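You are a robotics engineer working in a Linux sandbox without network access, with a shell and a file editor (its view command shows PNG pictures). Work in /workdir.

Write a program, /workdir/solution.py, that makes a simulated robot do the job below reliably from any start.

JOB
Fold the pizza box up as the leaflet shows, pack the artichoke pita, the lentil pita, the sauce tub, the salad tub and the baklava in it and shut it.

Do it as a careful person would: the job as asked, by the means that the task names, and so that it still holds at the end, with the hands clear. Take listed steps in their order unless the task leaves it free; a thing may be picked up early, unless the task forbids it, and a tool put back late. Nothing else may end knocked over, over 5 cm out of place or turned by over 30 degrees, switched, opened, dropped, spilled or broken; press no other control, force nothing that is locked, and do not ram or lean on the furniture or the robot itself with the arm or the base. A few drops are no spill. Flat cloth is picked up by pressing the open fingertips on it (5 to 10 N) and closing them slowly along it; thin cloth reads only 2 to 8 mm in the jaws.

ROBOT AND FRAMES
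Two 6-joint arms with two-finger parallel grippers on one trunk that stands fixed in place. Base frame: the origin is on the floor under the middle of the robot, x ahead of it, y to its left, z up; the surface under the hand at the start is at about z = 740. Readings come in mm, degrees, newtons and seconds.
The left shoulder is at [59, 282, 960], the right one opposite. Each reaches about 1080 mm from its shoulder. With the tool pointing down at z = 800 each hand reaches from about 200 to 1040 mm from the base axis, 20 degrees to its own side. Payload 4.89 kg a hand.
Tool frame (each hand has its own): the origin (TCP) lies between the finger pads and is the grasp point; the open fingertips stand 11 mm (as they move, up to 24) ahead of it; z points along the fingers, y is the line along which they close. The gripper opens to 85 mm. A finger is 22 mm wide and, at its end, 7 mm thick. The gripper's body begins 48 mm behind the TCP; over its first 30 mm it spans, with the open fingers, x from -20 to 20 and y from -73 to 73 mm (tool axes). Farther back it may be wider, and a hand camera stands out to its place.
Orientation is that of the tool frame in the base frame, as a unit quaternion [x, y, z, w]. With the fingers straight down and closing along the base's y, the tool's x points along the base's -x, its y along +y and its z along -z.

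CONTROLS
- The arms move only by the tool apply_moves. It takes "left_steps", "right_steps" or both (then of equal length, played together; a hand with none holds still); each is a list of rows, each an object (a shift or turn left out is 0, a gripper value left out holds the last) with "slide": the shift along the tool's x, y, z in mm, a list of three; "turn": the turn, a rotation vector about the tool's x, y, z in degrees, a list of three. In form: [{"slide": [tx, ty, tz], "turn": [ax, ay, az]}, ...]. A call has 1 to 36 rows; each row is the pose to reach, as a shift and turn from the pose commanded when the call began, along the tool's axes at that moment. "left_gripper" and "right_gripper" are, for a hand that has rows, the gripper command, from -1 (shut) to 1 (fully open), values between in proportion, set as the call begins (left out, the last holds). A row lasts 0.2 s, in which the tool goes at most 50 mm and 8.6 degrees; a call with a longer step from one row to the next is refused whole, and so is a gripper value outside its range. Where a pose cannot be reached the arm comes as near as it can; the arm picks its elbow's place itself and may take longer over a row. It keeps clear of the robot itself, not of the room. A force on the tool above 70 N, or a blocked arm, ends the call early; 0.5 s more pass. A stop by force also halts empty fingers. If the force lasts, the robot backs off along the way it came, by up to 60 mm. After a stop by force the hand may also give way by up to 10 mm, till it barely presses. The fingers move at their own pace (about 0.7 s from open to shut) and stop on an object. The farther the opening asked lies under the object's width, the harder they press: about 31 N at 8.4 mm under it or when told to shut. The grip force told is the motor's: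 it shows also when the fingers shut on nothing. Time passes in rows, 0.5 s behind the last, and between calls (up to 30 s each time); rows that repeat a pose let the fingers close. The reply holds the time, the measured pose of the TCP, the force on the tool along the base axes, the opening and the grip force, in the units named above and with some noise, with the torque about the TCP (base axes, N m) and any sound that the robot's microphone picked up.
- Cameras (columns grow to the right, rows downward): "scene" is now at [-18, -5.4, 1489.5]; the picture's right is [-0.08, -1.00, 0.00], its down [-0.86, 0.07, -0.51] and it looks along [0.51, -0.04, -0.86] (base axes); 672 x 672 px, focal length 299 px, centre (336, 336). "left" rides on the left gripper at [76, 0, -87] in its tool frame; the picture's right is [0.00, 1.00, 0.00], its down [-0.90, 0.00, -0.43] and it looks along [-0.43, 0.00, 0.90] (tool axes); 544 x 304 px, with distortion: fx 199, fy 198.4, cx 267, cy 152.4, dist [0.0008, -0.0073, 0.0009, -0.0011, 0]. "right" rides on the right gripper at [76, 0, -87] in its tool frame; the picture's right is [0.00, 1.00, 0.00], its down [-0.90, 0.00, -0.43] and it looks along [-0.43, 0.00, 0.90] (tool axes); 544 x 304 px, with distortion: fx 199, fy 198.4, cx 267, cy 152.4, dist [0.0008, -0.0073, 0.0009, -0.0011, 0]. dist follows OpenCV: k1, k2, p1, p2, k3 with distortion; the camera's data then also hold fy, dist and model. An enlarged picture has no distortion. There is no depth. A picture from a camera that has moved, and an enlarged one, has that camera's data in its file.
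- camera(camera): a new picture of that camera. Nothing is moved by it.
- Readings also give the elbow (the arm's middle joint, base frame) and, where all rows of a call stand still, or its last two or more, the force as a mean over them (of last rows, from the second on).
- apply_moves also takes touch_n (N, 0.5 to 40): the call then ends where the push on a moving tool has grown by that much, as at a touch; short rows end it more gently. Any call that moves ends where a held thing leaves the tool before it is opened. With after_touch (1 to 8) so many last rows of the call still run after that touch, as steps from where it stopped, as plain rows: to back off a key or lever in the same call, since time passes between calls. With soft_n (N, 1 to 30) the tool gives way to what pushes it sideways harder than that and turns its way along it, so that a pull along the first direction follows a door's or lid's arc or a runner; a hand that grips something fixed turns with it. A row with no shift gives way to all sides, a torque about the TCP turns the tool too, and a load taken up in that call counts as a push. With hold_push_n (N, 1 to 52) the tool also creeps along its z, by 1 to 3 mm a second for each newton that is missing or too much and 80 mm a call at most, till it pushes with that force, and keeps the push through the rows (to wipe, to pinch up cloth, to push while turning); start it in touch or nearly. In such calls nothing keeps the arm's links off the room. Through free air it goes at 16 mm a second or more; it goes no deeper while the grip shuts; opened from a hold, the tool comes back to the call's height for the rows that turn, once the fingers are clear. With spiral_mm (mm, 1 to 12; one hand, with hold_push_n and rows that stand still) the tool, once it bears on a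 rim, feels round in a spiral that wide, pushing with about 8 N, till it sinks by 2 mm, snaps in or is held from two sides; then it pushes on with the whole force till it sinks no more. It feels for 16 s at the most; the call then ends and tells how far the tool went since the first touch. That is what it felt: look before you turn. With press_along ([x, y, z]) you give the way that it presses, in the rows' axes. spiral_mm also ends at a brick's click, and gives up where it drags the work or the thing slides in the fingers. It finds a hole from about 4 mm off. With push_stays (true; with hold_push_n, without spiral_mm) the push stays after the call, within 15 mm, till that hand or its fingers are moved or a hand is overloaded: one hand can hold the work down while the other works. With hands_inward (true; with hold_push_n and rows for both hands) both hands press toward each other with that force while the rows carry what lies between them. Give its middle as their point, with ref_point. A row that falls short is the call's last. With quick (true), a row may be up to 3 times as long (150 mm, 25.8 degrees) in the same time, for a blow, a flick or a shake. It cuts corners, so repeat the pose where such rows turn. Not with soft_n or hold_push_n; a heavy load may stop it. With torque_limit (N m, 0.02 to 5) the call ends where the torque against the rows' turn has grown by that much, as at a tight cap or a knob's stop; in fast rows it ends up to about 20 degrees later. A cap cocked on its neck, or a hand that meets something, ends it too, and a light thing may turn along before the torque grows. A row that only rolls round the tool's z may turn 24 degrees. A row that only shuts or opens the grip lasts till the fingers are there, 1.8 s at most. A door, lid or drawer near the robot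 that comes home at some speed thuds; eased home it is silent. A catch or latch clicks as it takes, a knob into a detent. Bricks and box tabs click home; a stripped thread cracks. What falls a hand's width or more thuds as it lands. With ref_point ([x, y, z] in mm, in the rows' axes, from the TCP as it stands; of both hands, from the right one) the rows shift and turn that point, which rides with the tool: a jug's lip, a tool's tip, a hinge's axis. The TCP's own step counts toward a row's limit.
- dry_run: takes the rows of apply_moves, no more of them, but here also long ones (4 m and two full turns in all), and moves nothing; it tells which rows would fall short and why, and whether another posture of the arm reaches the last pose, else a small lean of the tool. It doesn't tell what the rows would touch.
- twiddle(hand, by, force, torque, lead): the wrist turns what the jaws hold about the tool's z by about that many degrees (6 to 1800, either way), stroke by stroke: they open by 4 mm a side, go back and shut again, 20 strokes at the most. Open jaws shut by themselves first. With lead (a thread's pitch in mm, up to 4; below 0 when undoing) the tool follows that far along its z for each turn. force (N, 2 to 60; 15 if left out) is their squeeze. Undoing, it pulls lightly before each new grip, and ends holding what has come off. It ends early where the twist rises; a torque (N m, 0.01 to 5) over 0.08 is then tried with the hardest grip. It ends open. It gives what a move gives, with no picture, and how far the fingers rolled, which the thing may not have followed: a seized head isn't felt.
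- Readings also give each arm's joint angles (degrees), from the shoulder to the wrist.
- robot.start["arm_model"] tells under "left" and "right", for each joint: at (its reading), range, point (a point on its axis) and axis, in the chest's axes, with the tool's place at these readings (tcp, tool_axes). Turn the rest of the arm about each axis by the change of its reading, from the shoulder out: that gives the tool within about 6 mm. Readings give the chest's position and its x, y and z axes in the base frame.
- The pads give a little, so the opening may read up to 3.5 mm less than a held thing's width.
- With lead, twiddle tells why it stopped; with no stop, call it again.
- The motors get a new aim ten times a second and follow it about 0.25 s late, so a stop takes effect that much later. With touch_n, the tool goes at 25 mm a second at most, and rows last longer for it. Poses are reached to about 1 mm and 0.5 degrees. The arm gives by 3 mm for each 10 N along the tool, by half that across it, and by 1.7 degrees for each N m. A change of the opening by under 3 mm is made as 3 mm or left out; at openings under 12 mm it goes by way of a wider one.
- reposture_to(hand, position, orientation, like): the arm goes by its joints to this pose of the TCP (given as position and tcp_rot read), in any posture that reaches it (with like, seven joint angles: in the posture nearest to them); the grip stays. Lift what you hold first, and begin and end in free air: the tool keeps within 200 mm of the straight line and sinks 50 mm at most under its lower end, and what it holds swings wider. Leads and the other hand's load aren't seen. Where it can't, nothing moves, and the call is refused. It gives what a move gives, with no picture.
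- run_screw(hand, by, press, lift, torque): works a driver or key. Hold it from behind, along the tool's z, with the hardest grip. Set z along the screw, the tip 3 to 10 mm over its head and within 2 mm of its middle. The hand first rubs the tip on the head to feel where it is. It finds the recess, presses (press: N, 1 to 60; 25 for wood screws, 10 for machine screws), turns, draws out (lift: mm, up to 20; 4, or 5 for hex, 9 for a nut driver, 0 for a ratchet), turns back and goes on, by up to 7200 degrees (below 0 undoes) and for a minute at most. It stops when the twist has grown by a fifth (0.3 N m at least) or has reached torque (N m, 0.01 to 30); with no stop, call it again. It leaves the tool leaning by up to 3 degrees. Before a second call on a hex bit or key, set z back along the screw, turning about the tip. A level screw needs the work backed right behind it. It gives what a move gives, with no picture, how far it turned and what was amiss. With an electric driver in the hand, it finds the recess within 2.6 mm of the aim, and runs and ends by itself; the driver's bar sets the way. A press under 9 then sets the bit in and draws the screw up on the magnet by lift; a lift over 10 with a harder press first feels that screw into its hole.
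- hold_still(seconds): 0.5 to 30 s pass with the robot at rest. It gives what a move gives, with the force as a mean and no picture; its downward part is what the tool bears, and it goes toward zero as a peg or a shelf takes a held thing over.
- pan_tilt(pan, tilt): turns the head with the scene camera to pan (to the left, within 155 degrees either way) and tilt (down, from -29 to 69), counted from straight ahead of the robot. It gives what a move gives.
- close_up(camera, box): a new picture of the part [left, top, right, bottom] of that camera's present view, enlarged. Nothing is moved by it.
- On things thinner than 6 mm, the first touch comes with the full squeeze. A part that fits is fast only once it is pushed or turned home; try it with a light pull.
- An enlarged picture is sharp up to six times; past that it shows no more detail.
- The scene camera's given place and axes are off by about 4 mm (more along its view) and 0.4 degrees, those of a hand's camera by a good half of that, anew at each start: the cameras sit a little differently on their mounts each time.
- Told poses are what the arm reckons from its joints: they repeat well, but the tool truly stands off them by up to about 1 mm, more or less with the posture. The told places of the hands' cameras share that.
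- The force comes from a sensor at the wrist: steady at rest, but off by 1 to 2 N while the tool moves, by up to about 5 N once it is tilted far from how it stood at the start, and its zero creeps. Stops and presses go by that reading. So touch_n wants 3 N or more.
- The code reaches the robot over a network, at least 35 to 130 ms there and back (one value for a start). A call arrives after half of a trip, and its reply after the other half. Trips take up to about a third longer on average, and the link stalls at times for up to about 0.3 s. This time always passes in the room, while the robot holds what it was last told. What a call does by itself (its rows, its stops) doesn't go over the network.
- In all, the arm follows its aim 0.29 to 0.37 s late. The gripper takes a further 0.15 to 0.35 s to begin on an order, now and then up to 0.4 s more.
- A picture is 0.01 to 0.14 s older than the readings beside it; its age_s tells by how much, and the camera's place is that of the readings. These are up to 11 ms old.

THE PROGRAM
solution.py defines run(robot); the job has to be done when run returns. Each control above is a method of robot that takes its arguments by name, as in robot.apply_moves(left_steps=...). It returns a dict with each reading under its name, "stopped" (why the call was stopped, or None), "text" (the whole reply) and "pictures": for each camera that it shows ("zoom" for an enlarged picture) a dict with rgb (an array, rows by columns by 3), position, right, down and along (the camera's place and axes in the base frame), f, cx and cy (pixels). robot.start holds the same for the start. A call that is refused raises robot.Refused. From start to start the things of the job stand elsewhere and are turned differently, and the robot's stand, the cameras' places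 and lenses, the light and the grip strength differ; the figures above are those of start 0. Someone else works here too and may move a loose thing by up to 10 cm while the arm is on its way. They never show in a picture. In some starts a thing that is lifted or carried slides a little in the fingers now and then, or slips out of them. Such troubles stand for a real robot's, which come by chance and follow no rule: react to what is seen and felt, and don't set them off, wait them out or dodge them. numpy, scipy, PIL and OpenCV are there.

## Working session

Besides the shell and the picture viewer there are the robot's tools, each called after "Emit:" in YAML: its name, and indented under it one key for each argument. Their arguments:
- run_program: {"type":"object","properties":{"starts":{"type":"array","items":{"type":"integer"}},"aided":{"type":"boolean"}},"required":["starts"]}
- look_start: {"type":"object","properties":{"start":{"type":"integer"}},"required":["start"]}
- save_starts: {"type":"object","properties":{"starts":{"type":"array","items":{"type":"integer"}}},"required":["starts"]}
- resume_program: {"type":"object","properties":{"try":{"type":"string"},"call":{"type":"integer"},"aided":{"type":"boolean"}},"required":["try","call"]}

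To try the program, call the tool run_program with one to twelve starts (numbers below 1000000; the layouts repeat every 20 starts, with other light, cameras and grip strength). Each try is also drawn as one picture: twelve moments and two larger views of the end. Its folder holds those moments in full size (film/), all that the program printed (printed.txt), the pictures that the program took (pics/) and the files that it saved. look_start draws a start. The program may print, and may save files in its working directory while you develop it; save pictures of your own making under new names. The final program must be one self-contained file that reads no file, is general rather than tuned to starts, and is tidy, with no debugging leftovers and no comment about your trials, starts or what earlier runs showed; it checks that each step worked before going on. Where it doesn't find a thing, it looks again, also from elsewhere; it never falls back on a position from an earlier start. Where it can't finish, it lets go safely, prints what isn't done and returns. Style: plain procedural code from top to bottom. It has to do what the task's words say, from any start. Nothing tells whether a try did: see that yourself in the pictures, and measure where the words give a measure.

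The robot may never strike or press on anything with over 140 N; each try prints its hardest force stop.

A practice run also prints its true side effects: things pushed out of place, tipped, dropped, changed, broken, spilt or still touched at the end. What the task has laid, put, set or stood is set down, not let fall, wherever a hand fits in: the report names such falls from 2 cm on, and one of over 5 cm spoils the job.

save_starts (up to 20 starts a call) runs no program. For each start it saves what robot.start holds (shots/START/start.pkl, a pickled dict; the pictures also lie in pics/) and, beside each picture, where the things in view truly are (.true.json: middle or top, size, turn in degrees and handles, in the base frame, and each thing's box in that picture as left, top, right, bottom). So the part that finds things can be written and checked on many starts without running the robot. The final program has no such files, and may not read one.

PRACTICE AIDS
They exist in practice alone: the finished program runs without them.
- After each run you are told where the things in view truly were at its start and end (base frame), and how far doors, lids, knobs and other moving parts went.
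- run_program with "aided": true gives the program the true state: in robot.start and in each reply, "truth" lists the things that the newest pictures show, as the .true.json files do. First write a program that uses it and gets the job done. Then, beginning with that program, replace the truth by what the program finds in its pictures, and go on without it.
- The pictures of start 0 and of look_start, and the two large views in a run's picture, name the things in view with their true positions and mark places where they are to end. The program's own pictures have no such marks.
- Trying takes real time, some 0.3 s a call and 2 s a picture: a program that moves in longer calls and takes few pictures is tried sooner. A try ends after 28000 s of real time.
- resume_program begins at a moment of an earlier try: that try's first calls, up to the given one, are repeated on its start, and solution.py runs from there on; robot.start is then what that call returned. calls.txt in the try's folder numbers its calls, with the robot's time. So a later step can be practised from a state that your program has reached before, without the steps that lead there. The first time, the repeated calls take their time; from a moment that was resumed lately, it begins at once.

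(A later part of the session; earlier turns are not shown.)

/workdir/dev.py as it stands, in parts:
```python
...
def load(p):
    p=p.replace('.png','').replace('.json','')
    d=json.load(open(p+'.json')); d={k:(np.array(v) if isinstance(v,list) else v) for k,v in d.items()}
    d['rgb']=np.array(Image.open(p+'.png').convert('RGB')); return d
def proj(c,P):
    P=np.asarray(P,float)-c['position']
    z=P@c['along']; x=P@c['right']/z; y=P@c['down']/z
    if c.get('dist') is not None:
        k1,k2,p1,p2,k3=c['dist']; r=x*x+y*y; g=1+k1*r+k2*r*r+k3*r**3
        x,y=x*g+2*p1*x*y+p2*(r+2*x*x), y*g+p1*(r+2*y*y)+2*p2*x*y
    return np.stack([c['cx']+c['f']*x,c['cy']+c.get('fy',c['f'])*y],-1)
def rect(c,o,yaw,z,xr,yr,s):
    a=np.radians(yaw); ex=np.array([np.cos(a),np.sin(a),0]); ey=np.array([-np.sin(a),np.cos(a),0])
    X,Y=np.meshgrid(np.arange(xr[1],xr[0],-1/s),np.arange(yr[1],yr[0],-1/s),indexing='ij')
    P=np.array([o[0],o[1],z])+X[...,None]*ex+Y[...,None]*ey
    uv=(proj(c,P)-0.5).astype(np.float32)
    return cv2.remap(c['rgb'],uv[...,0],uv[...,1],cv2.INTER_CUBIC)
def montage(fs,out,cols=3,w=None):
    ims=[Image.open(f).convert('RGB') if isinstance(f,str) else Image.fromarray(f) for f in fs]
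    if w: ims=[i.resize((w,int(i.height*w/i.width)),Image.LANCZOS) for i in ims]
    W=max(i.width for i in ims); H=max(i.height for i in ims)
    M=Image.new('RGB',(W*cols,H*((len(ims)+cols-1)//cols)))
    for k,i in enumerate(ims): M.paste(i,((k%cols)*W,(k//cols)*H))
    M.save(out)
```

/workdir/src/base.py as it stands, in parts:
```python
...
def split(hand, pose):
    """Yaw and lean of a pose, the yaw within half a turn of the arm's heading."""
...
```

View /tmp/m.png

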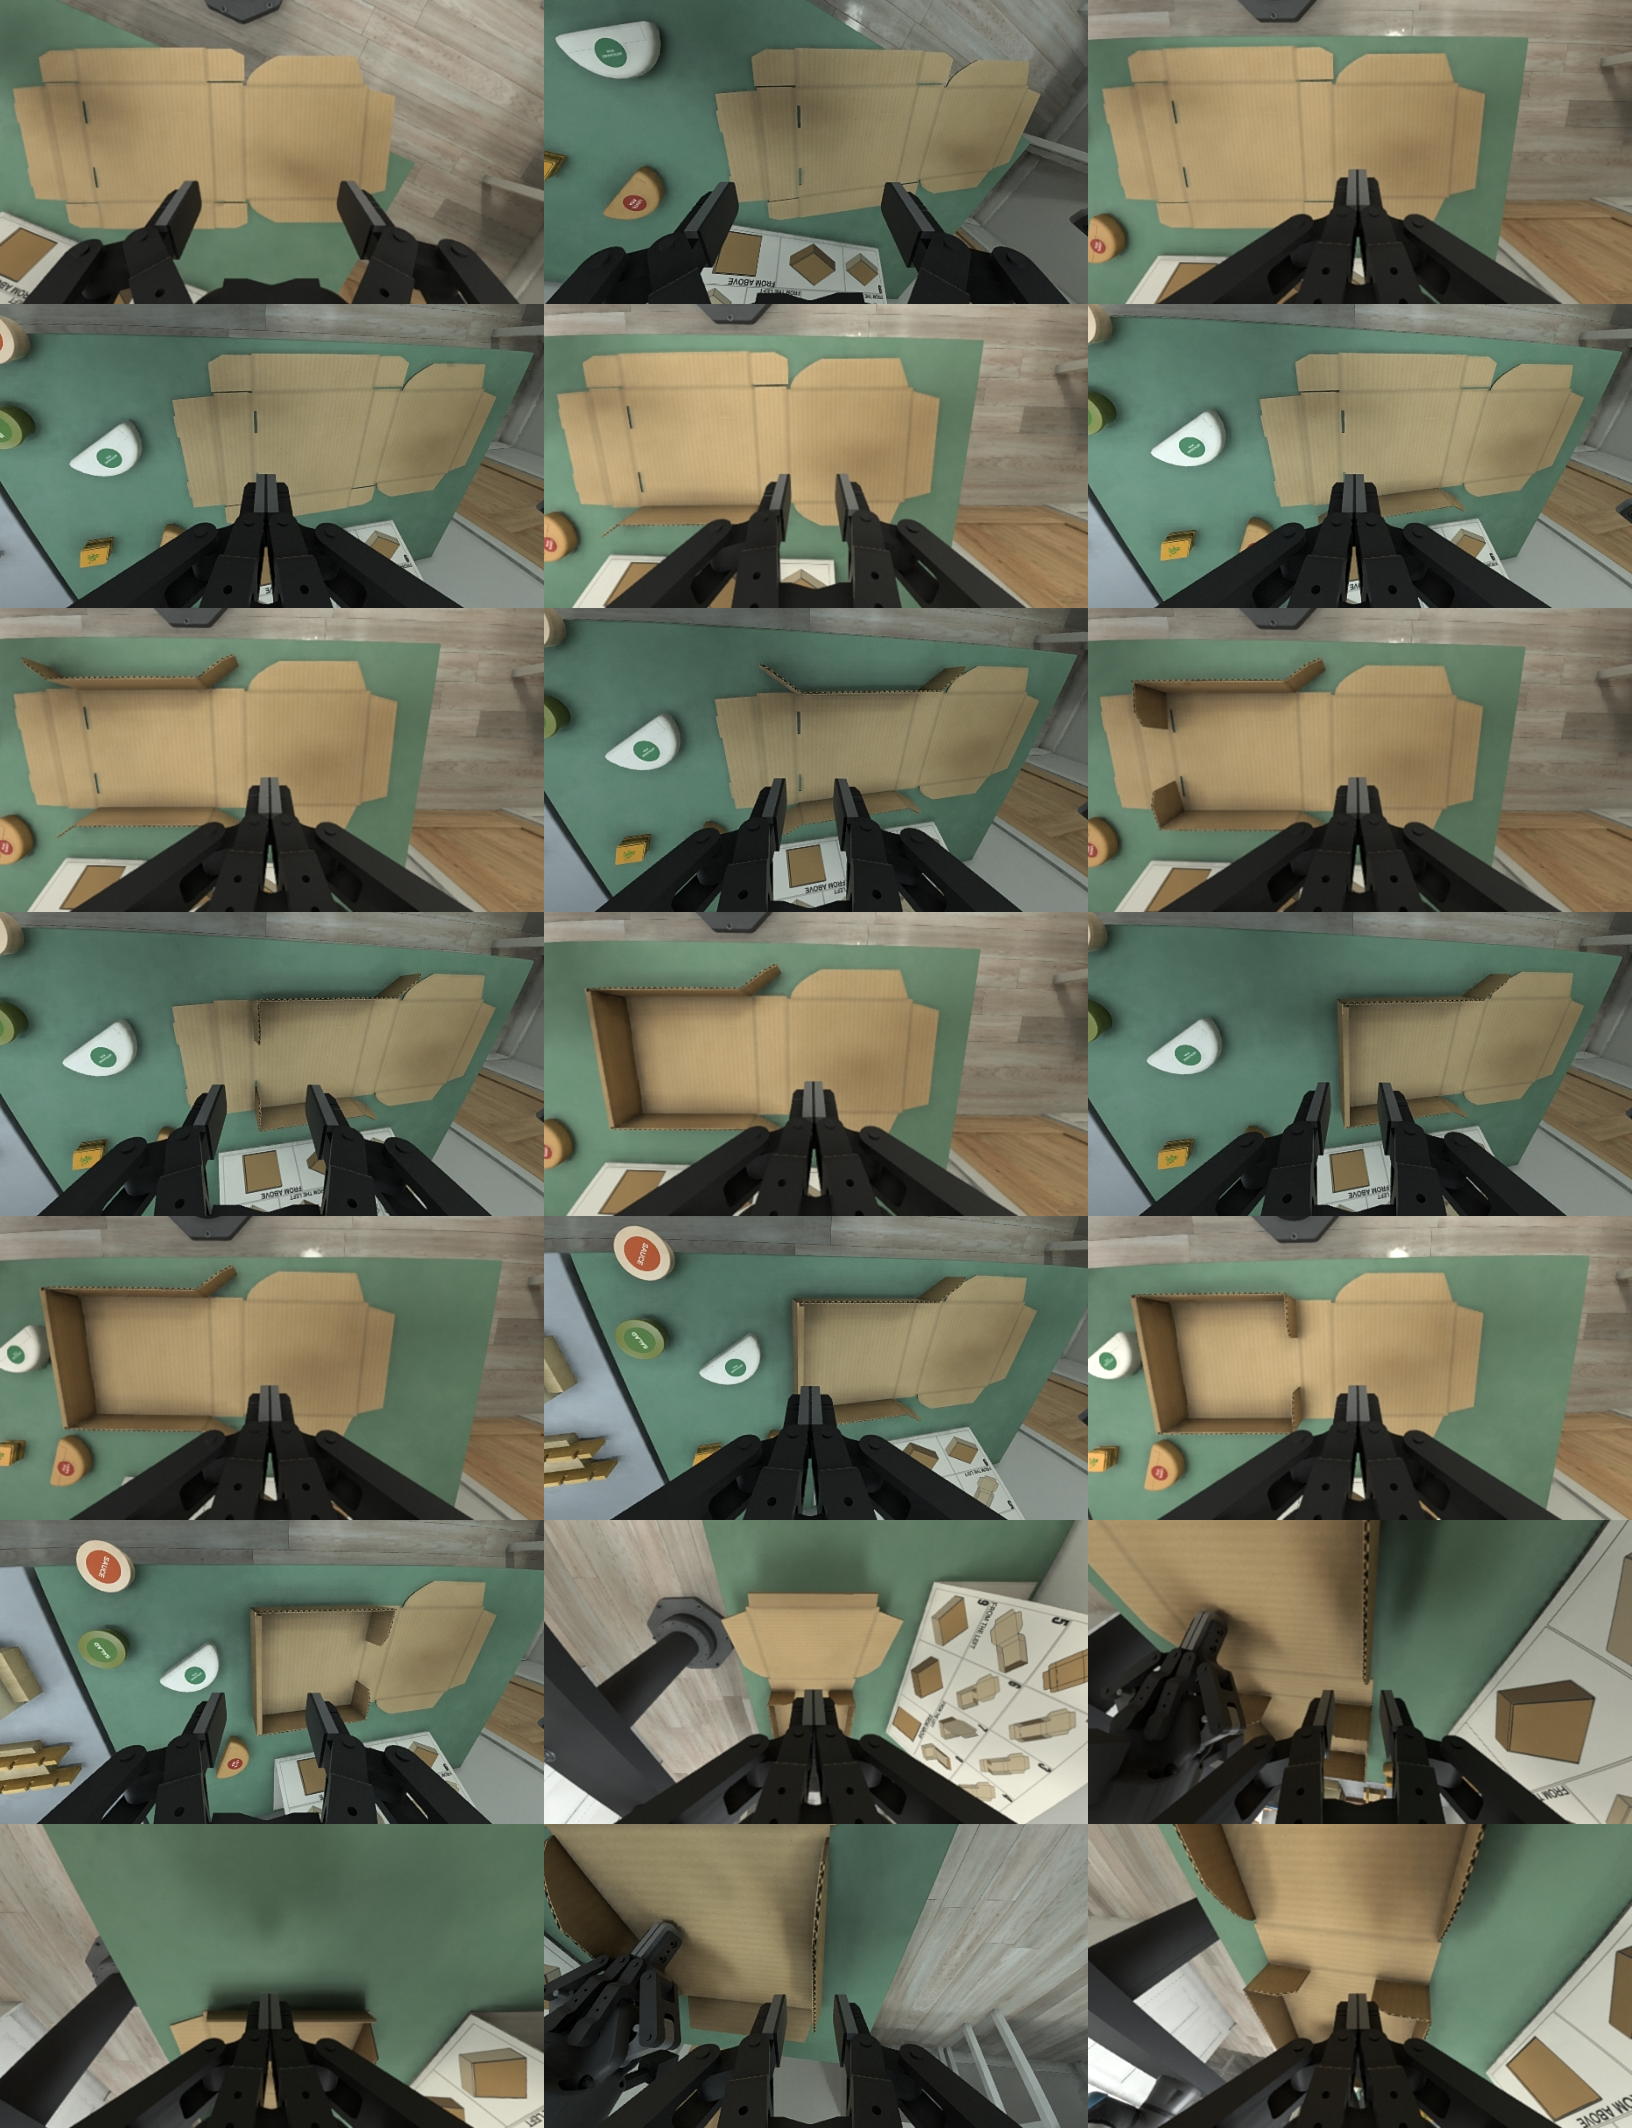

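View /tmp/m2.png

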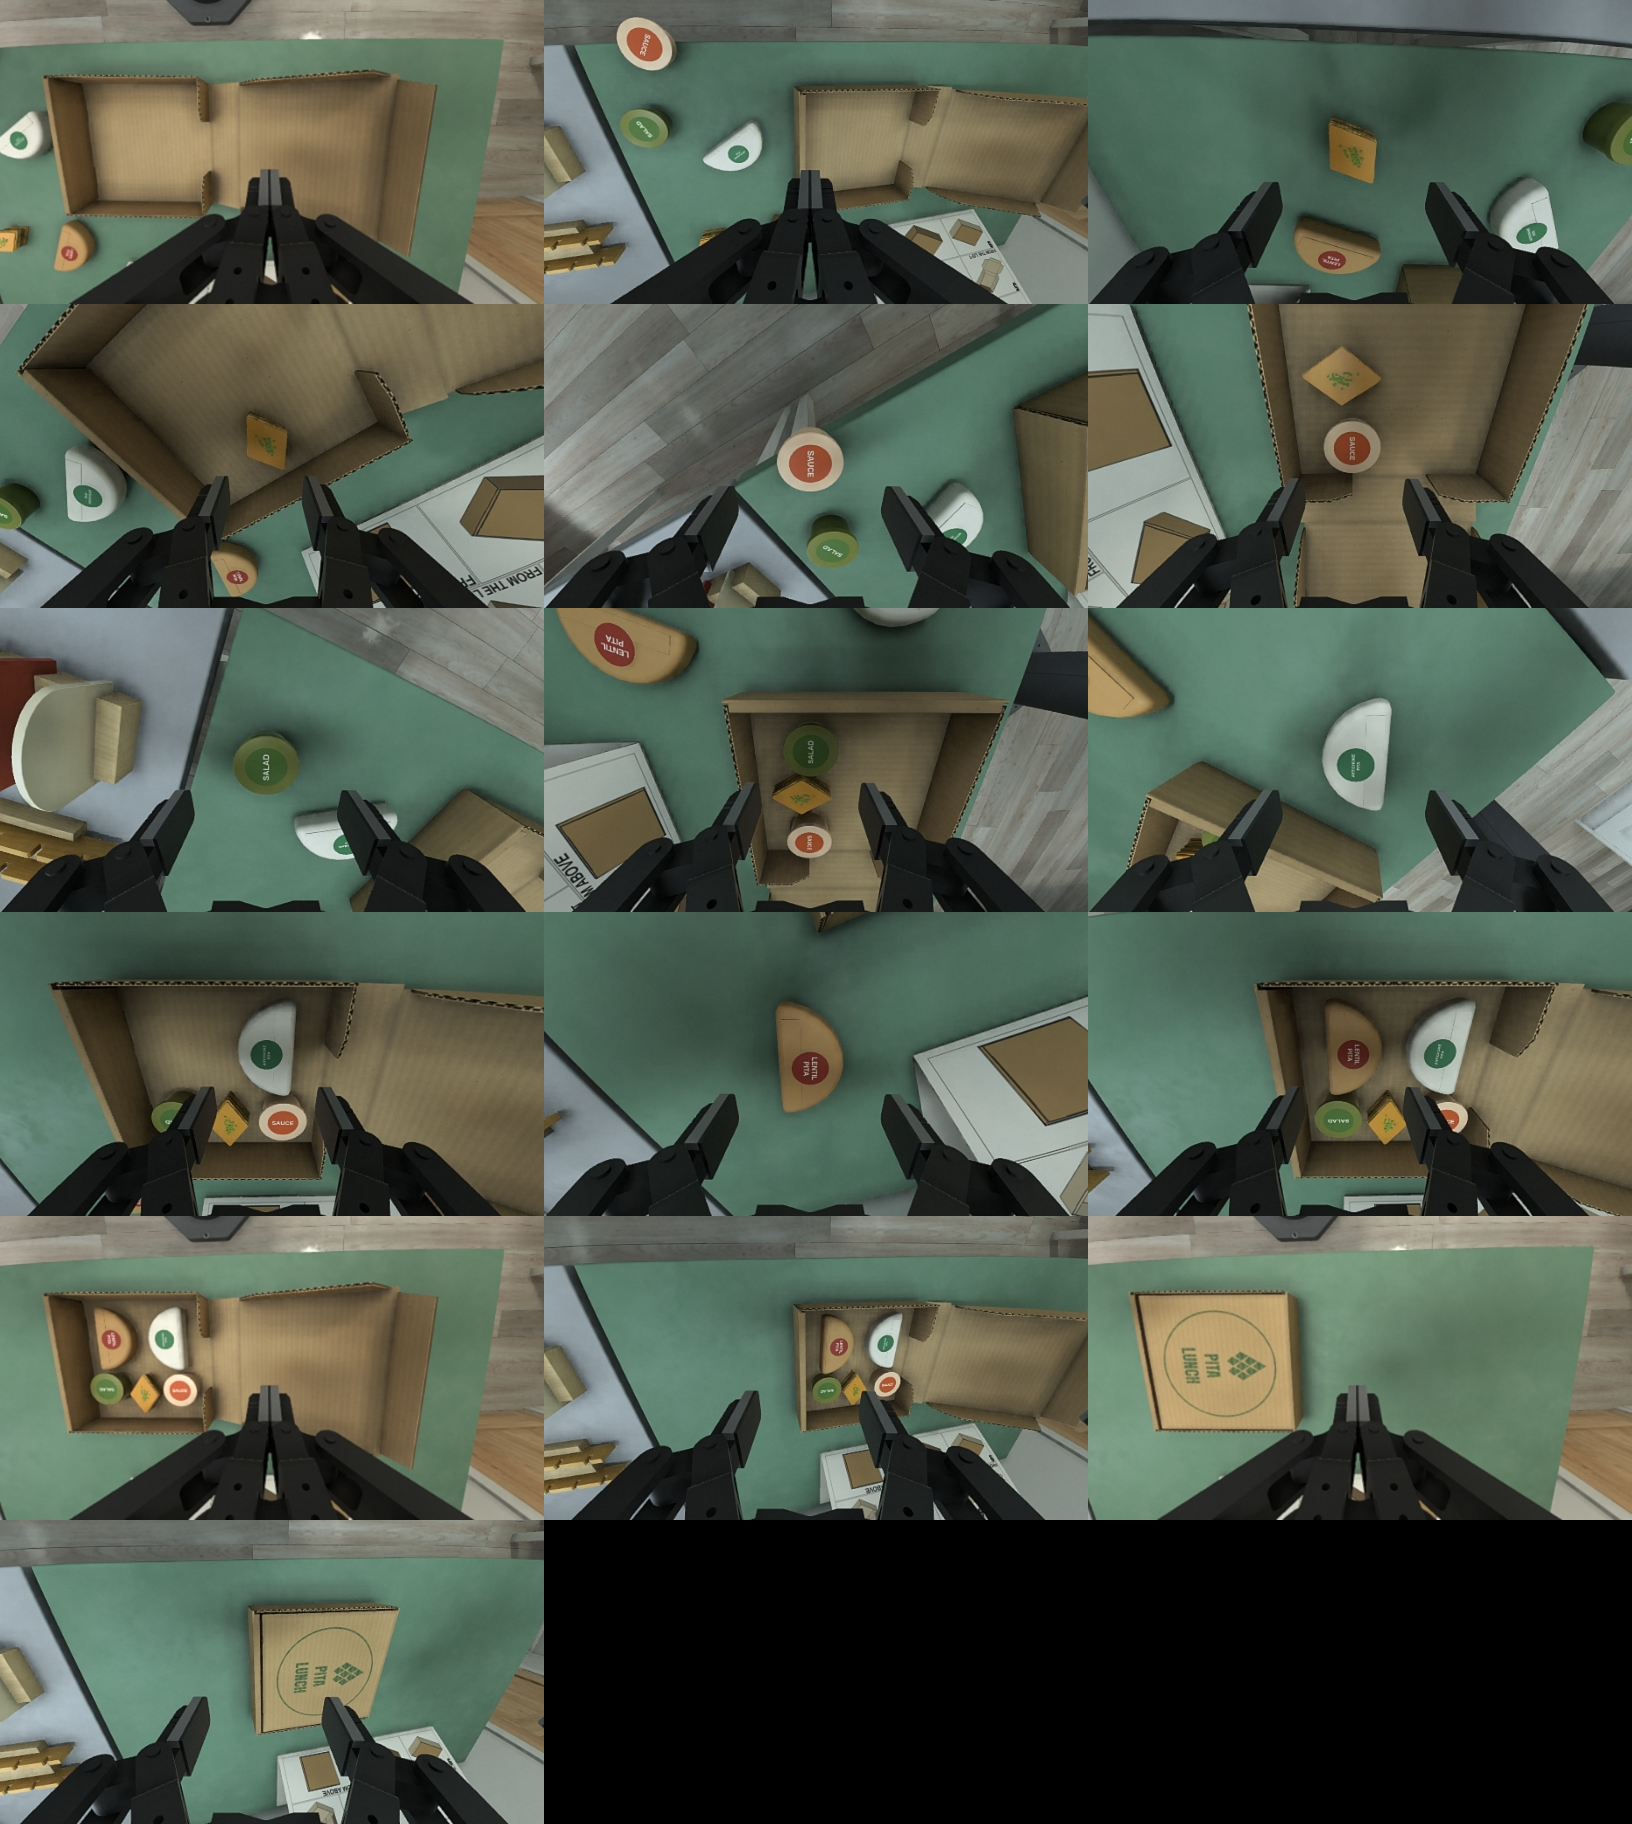

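```bash
cd /workdir && grep -c MOVED runs/0{37,38,39,40}*/log.txt | tr '\n' ' '; grep -h "left the tool" runs/0{39,40}*/log.txt | grep lifted | cut -c1-60; cat > ds.py <<'E'
import glob, json, os, numpy as np, dev
def runs(pat='04*'):
    out=[]
    for d in sorted(glob.glob('/workdir/runs/'+pat)):
        for f in sorted(glob.glob(d+'/truth_*.json'), key=lambda s:int(s.split('_')[-1][:-5])):
            n=int(f.split('_')[-1][:-5]); p=glob.glob(d+'/pics/%03d_*.png'%n)
            if p: out.append((d.split('/')[-1],n,p[0],json.load(open(f))))
    return out
def shots():
    return [('shot%d'%i,0,'/workdir/shots/%d/pics/000_%s.png'%(i,c),{'truth':{t['name']:t for t in json.load(open('/workdir/shots/%d/pics/000_%s.true.json'%(i,c)))['things']}}) for i in range(20) for c in ('scene','left','right')]
E
python3 - <<'E'
import ds, dev, numpy as np, cv2
R=ds.runs('040_start57')
ims=[]
r=R[2]; c=dev.load(r[2]); b=r[3]['truth']['pizza box']; print(r[2],b)
im=dev.rect(c,b['centre'],b['yaw'],743,(-170,170),(-230,420),2.4)
def P(x,y): return int((420-y)*2.4),int((170-x)*2.4)
for x in range(-160,170,20): cv2.line(im,P(x,420),P(x,-230),(0,0,255) if x%100==0 else (90,90,200),1) if x in(-160,-140,-120,-100,100,120,140,160) else 0
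for y in range(-220,420,20): cv2.line(im,P(170,y),P(90,y),(90,90,200),1); cv2.line(im,P(-170,y),P(-90,y),(90,90,200),1); cv2.putText(im,str(y),P(0,y+8),0,0.4,(0,0,0))
dev.montage([im],'/tmp/m.png',1)
# foods
ims=[]
for run in ('040_start57','040_start29'):
  seen=set()
  for r in ds.runs(run):
    c=dev.load(r[2])
    for k,t in r[3]['truth'].items():
        if k in('baklava','sauce tub','salad tub','artichoke pita','lentil pita') and k not in seen and np.linalg.norm(c['position']-t['centre'])<215 and t['centre'][2]<755 and np.linalg.norm(dev.proj(c,t['centre'])-[267,152])<45:
            seen.add(k); im=dev.rect(c,t['centre'],t['yaw'],t['foot_top_z'][1],(-55,55),(-55,55),3)
            for v in range(-50,51,10):
                for u in range(-50,51,10): cv2.circle(im,(int((55-u)*3),int((55-v)*3)),2 if u==v==0 else 1,(0,0,255),-1)
            ims.append(im)
dev.montage(ims,'/tmp/m2.png',5)
E
```

```text
runs/037_start23/log.txt:0 runs/037_start27/log.txt:0 runs/037_start29/log.txt:0 runs/037_start46/log.txt:0 runs/037_start57/log.txt:0 runs/037_start72/log.txt:0 runs/038_start23/log.txt:0 runs/038_start29/log.txt:0 runs/038_start57/log.txt:2 runs/038_start72/log.txt:1 runs/039_start23/log.txt:0 runs/039_start29/log.txt:2 runs/039_start57/log.txt:0 runs/039_start72/log.txt:1 runs/040_start27/log.txt:0 runs/040_start29/log.txt:0 runs/040_start46/log.txt:0 runs/040_start57/log.txt:1 runs/040_start72/log.txt:0 lifted t432 r[ -54.3 -241.6   91.4] F[-0.2  0.5 -0.3] w50/0 
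lifted t447 r[ -52.6 -239.4   92.8] F[-0.7  0.2 -0.4] w50/0 
/workdir/runs/040_start57/pics/159_left.png {'name': 'pizza box', 'centre': [465.0, 210.0, 742.0], 'size': [203.0, 213.0, 3.0], 'yaw': -1.0, 'tilt': 0, 'foot_top_z': [740.0, 743.0]}Traceback (most recent call last):
  File "<stdin>", line 22, in <module>
  File "/workdir/dev.py", line 23, in montage
    W=max(i.width for i in ims); H=max(i.height for i in ims)
ValueError: max() iterable argument is empty
```

View /tmp/m.png

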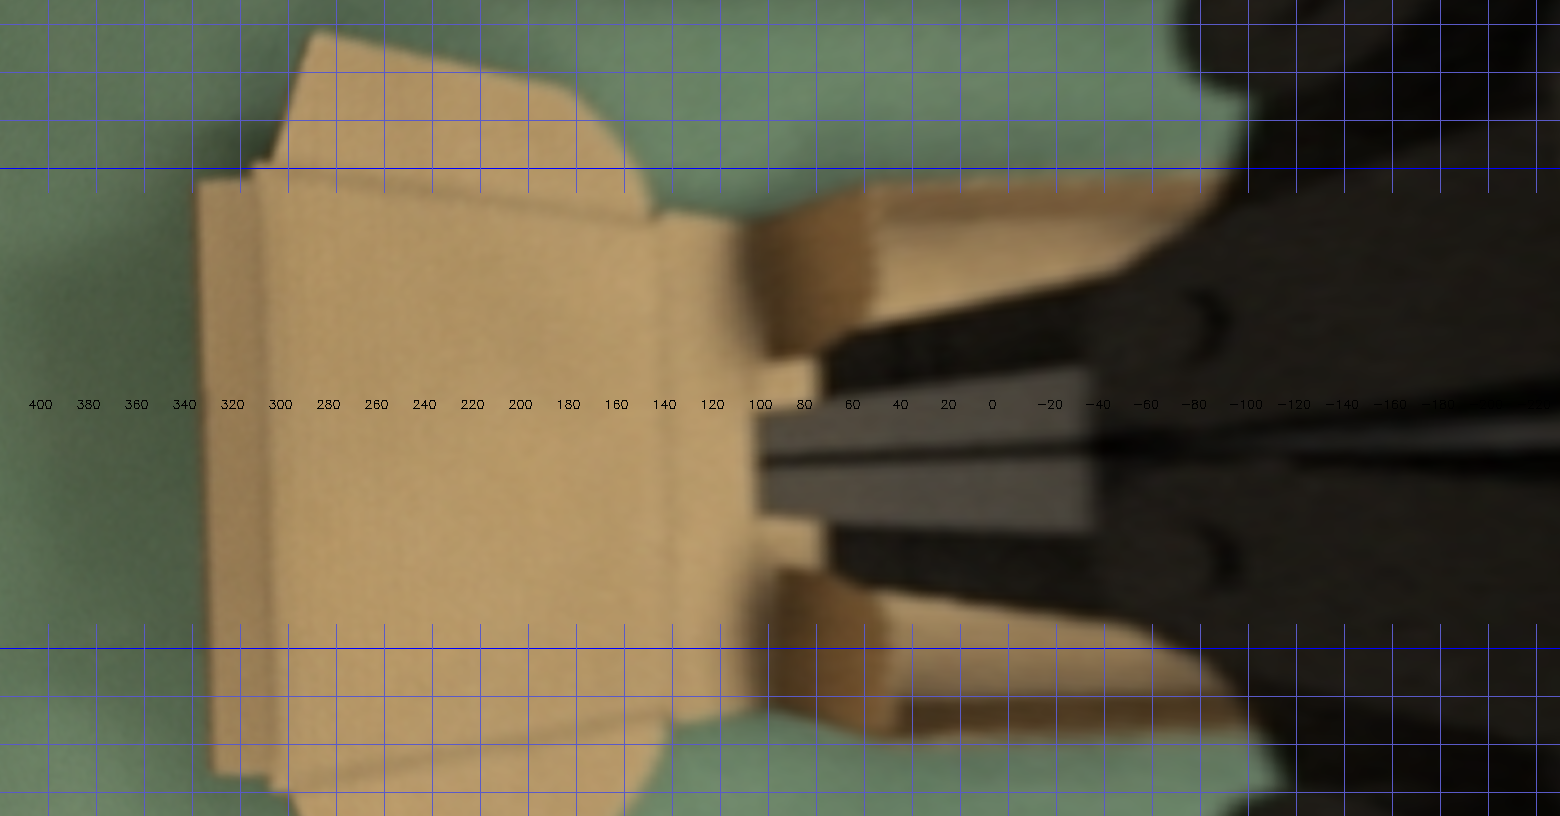

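View /tmp/m2.png

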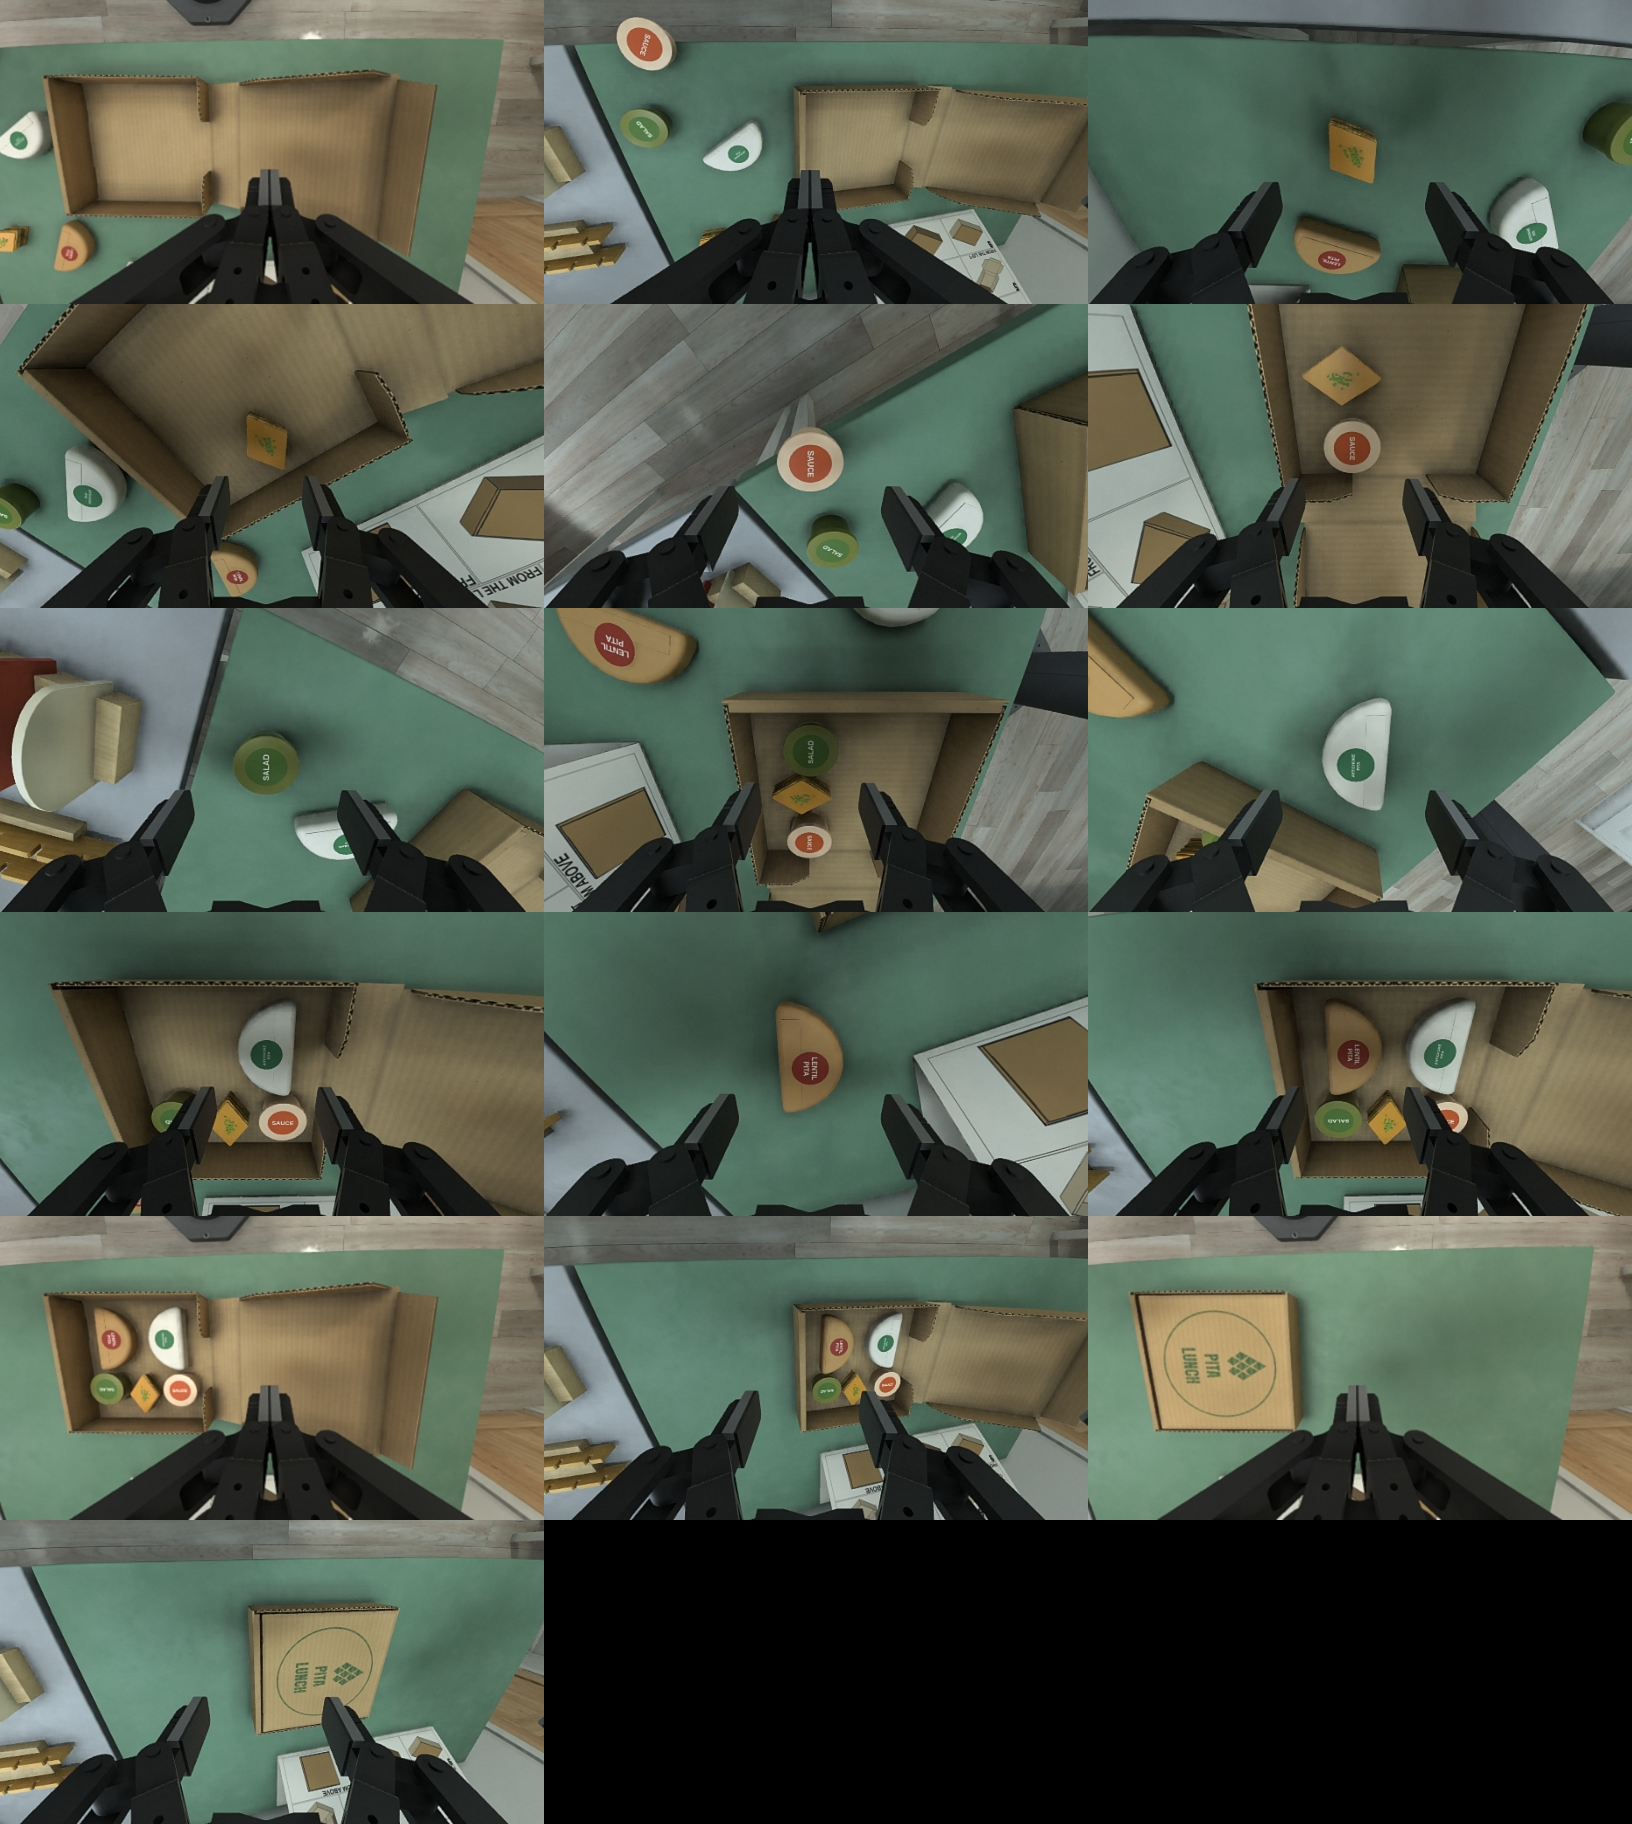

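```bash
cd /workdir && grep -H MOVED runs/0{38,39,40}*/log.txt | sed -E 's/array//g; s/ +/ /g; s/.log.txt//' | cut -c1-170; python3 - <<'E'
s=open('ds.py').read()
s=s.replace("""        for f in sorted(glob.glob(d+'/truth_*.json'), key=lambda s:int(s.split('_')[-1][:-5])):
            n=int(f.split('_')[-1][:-5]); p=glob.glob(d+'/pics/%03d_*.png'%n)
            if p: out.append((d.split('/')[-1],n,p[0],json.load(open(f))))""","""        ps=[p for p in sorted(glob.glob(d+'/pics/*.png')) if '/000_' not in p]
        fs=sorted(glob.glob(d+'/truth_*.json'), key=lambda s:int(s.split('_')[-1][:-5]))
        if len(ps)!=len(fs): print('mismatch',d,len(ps),len(fs)); continue
        for f,p in zip(fs,ps): out.append((d.split('/')[-1],int(f.split('_')[-1][:-5]),p,json.load(open(f))))""")
open('ds.py','w').write(s)
E
rm -f /tmp/m.png /tmp/m2.png; python3 - <<'E'
import ds, dev, numpy as np, cv2
R=ds.runs('040_start57')
r=R[2]; c=dev.load(r[2]); b=r[3]['truth']['pizza box']; print(r[2],b)
im=dev.rect(c,b['centre'],b['yaw'],743,(-170,0),(-230,420),2.4)
def P(x,y): return int((420-y)*2.4),int((0-x)*2.4)
for x in (-160,-140,-120,-100,-80,-60,-40): cv2.line(im,P(x,420),P(x,-230),(0,0,255) if x%100==0 else (90,90,200),1)
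for y in range(-220,420,20): cv2.line(im,P(-170,y),P(-30,y),(90,90,200),1); cv2.putText(im,str(y),P(-20,y+8),0,0.4,(0,0,0))
dev.montage([im],'/tmp/m.png',1)
ims=[]
for run in ('040_start57','040_start29'):
  seen=set()
  for r in ds.runs(run):
    c=dev.load(r[2])
    for k,t in r[3]['truth'].items():
        if k in('baklava','sauce tub','salad tub','artichoke pita','lentil pita') and k not in seen and np.linalg.norm(c['position']-t['centre'])<235 and t['centre'][2]<755 and np.linalg.norm(dev.proj(c,t['centre'])-[267,152])<45:
            seen.add(k); im=dev.rect(c,t['centre'],t['yaw'],t['foot_top_z'][1],(-55,55),(-55,55),2.6)
            for v in range(-50,51,10):
                for u in range(-50,51,10): cv2.circle(im,(int((55-u)*2.6),int((55-v)*2.6)),2 if u==v==0 else 1,(0,0,255),-1)
            ims.append(im)
dev.montage(ims,'/tmp/m2.png',5)
E
```

```text
runs/038_start57:MOVED sauce tub (([396., 87., 950.]), 92.0) (([394., 1., 764.]), 120.0)
runs/038_start57:MOVED lentil pita (([396., 86., 958.]), 269.0) (([396., 64., 753.]), 268.0)
runs/038_start72:MOVED baklava (([310., -97., 948.]), 92.0) (([ 320., -121., 752.]), 78.0)
runs/039_start29:MOVED lentil pita (([902., -81., 753.]), 68.0) (([921., -76., 753.]), 69.0)
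runs/039_start29:MOVED lentil pita (([921., -76., 753.]), 69.0) (([976., -62., 753.]), 72.0)
runs/039_start72:MOVED baklava (([339., -75., 958.]), 84.0) (([220., -47., 752.]), 125.0)
runs/040_start57:MOVED sauce tub (([ 326., -154., 754.]), 118.0) (([ 400., -173., 754.]), 112.0)
/workdir/runs/040_start57/pics/010_left.png {'name': 'pizza box', 'centre': [431.0, 316.0, 742.0], 'size': [203.0, 213.0, 3.0], 'yaw': -2.0, 'tilt': 0, 'foot_top_z': [740.0, 743.0]}
```

View /tmp/m.png

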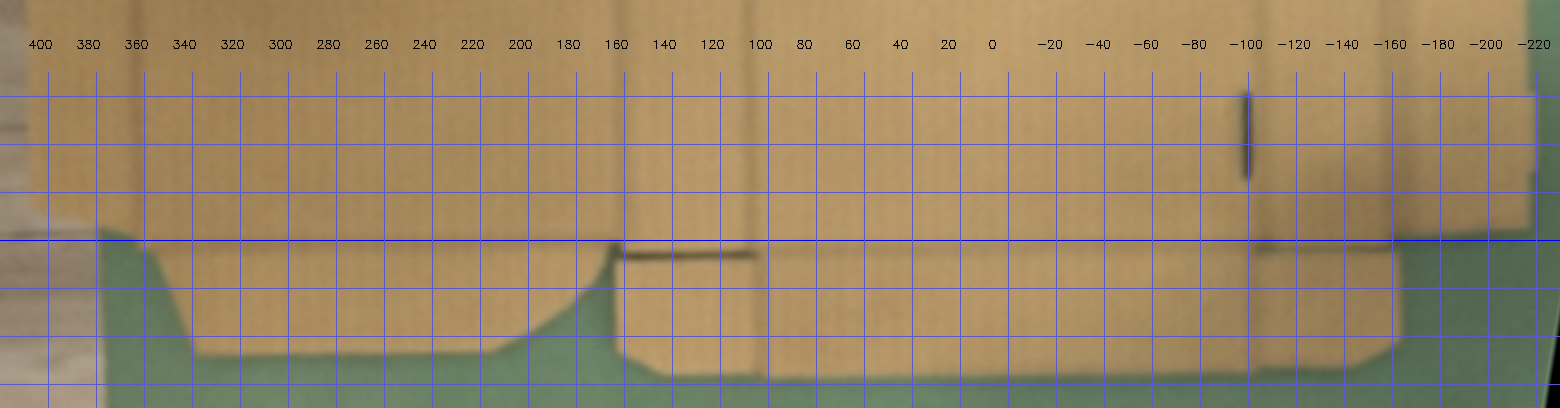

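View /tmp/m2.png

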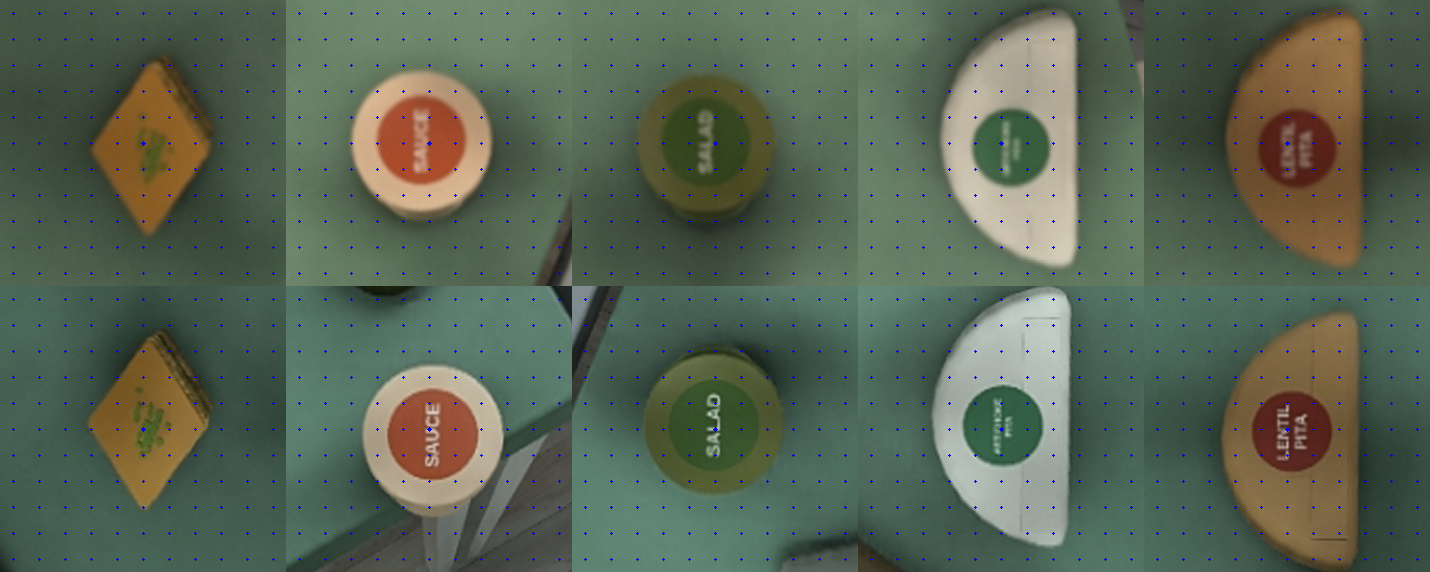

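```bash
cd /workdir && sed -n '/== pack/,/== shut/p' runs/039_start72/log.txt | sed -E 's/\[ +/[/g; s/ +/ /g; s/ (bw|fw|lbe)=.*//' | cut -c1-170 | head -16; sed -n '/== pack/,/== shut/p' runs/038_start57/log.txt | sed -E 's/\[ +/[/g; s/ +/ /g; s/ (bw|fw|lbe)=.*//' | cut -c1-170 | head -14
```

```text
== pack from call 177
glance baklava {'name': 'baklava', 'centre': [435.0, -334.0, 752.0], 'size': [68.0, 46.0, 24.0], 'yaw': 81.0, 'tilt': 0, 'foot_top_z': [740.0, 764.0]}
grip t378 r[53.7 -375.9 26.7] F[0. -0.3 1.1] w37/6 l=2 lf=58 rlw=82 box 422,46,741 y-6 t0
36.7 5.5
lifted t379 r[53.6 -376. 94.2] F[0.1 -0.6 -0.6] w37/6 l=2 lf=58 rlw=82 box 422,46,741 y-6 t0
 #184 stopped in row 15 (right hand): the force on the tool passed its limit at 70 N (the readings are from after the stop); the commanded pose is now the measured one
over t382 r[50.5 2.1 79. ] F[-0. -1.6 5. ] w37/6 stopped in row 15 (right hand): the force on the tool passed its limit
glance baklava {'name': 'baklava', 'centre': [339.0, -75.0, 958.0], 'size': [68.0, 46.0, 24.0], 'yaw': 28.0, 'tilt': 12, 'foot_top_z': [939.0, 978.0]}
 #187 heard: thud
glance baklava {'name': 'baklava', 'centre': [220.0, -47.0, 752.0], 'size': [68.0, 46.0, 24.0], 'yaw': 69.0, 'tilt': 0, 'foot_top_z': [740.0, 764.0]}
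MOVED baklava (array([339., -75., 958.]), 84.0) (array([220., -47., 752.]), 125.0)
glance baklava {'name': 'baklava', 'centre': [220.0, -47.0, 752.0], 'size': [68.0, 46.0, 24.0], 'yaw': 69.0, 'tilt': 0, 'foot_top_z': [740.0, 764.0]}
grip t395 r[-190.4 -116. 25.4] F[-0.2 -0.7 0.6] w37/5
36.7 5.3
lifted t396 r[-190.5 -116.3 92.9] F[-0.3 -0.6 -0.3] w37/6
 #195 stopped in row 15 (right hand): the force on the tool passed its limit at 83 N (the readings are from after the stop); the commanded pose is now the measured one
== pack from call 160
glance baklava {'name': 'baklava', 'centre': [652.0, -83.0, 752.0], 'size': [68.0, 46.0, 24.0], 'yaw': 173.0, 'tilt': 0, 'foot_top_z': [740.0, 764.0]}
grip t341 r[188.6 -292.6 27.4] F[0.1 0.2 0.6] w37/6
36.8 5.8
lifted t342 r[188.3 -292.7 94.5] F[-0.2 -0.1 -1.2] w37/6
over t345 r[49.5 -0. 38.3] F[0.1 0.4 -0.1] w37/5
glance baklava {'name': 'baklava', 'centre': [517.0, 211.0, 752.0], 'size': [68.0, 46.0, 24.0], 'yaw': 179.0, 'tilt': 0, 'foot_top_z': [740.0, 764.0]}
glance sauce tub {'name': 'sauce tub', 'centre': [326.0, -154.0, 754.0], 'size': [53.0, 53.0, 28.0], 'yaw': 28.0, 'tilt': 0, 'foot_top_z': [740.0, 768.0]}
grip t357 r[-137.1 -369. 25.3] F[0.5 0.2 0.1] w52/21
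52.5 20.6
lifted t358 r[-136.5 -368.7 93.6] F[0.4 0.1 -1.2] w52/21
 #177 stopped in row 15 (right hand): the held thing left the tool; the commanded pose is now the measured one
over t363 r[42.5 62.6 62.7] F[1. -8.6 24.8] w72/34 stopped in row 15 (right hand): the held thing left the tool; the comm
glance sauce tub {'name': 'sauce tub', 'centre': [396.0, 87.0, 950.0], 'size': [53.0, 53.0, 28.0], 'yaw': 2.0, 'tilt': 23, 'foot_top_z': [923.0, 977.0]}
```

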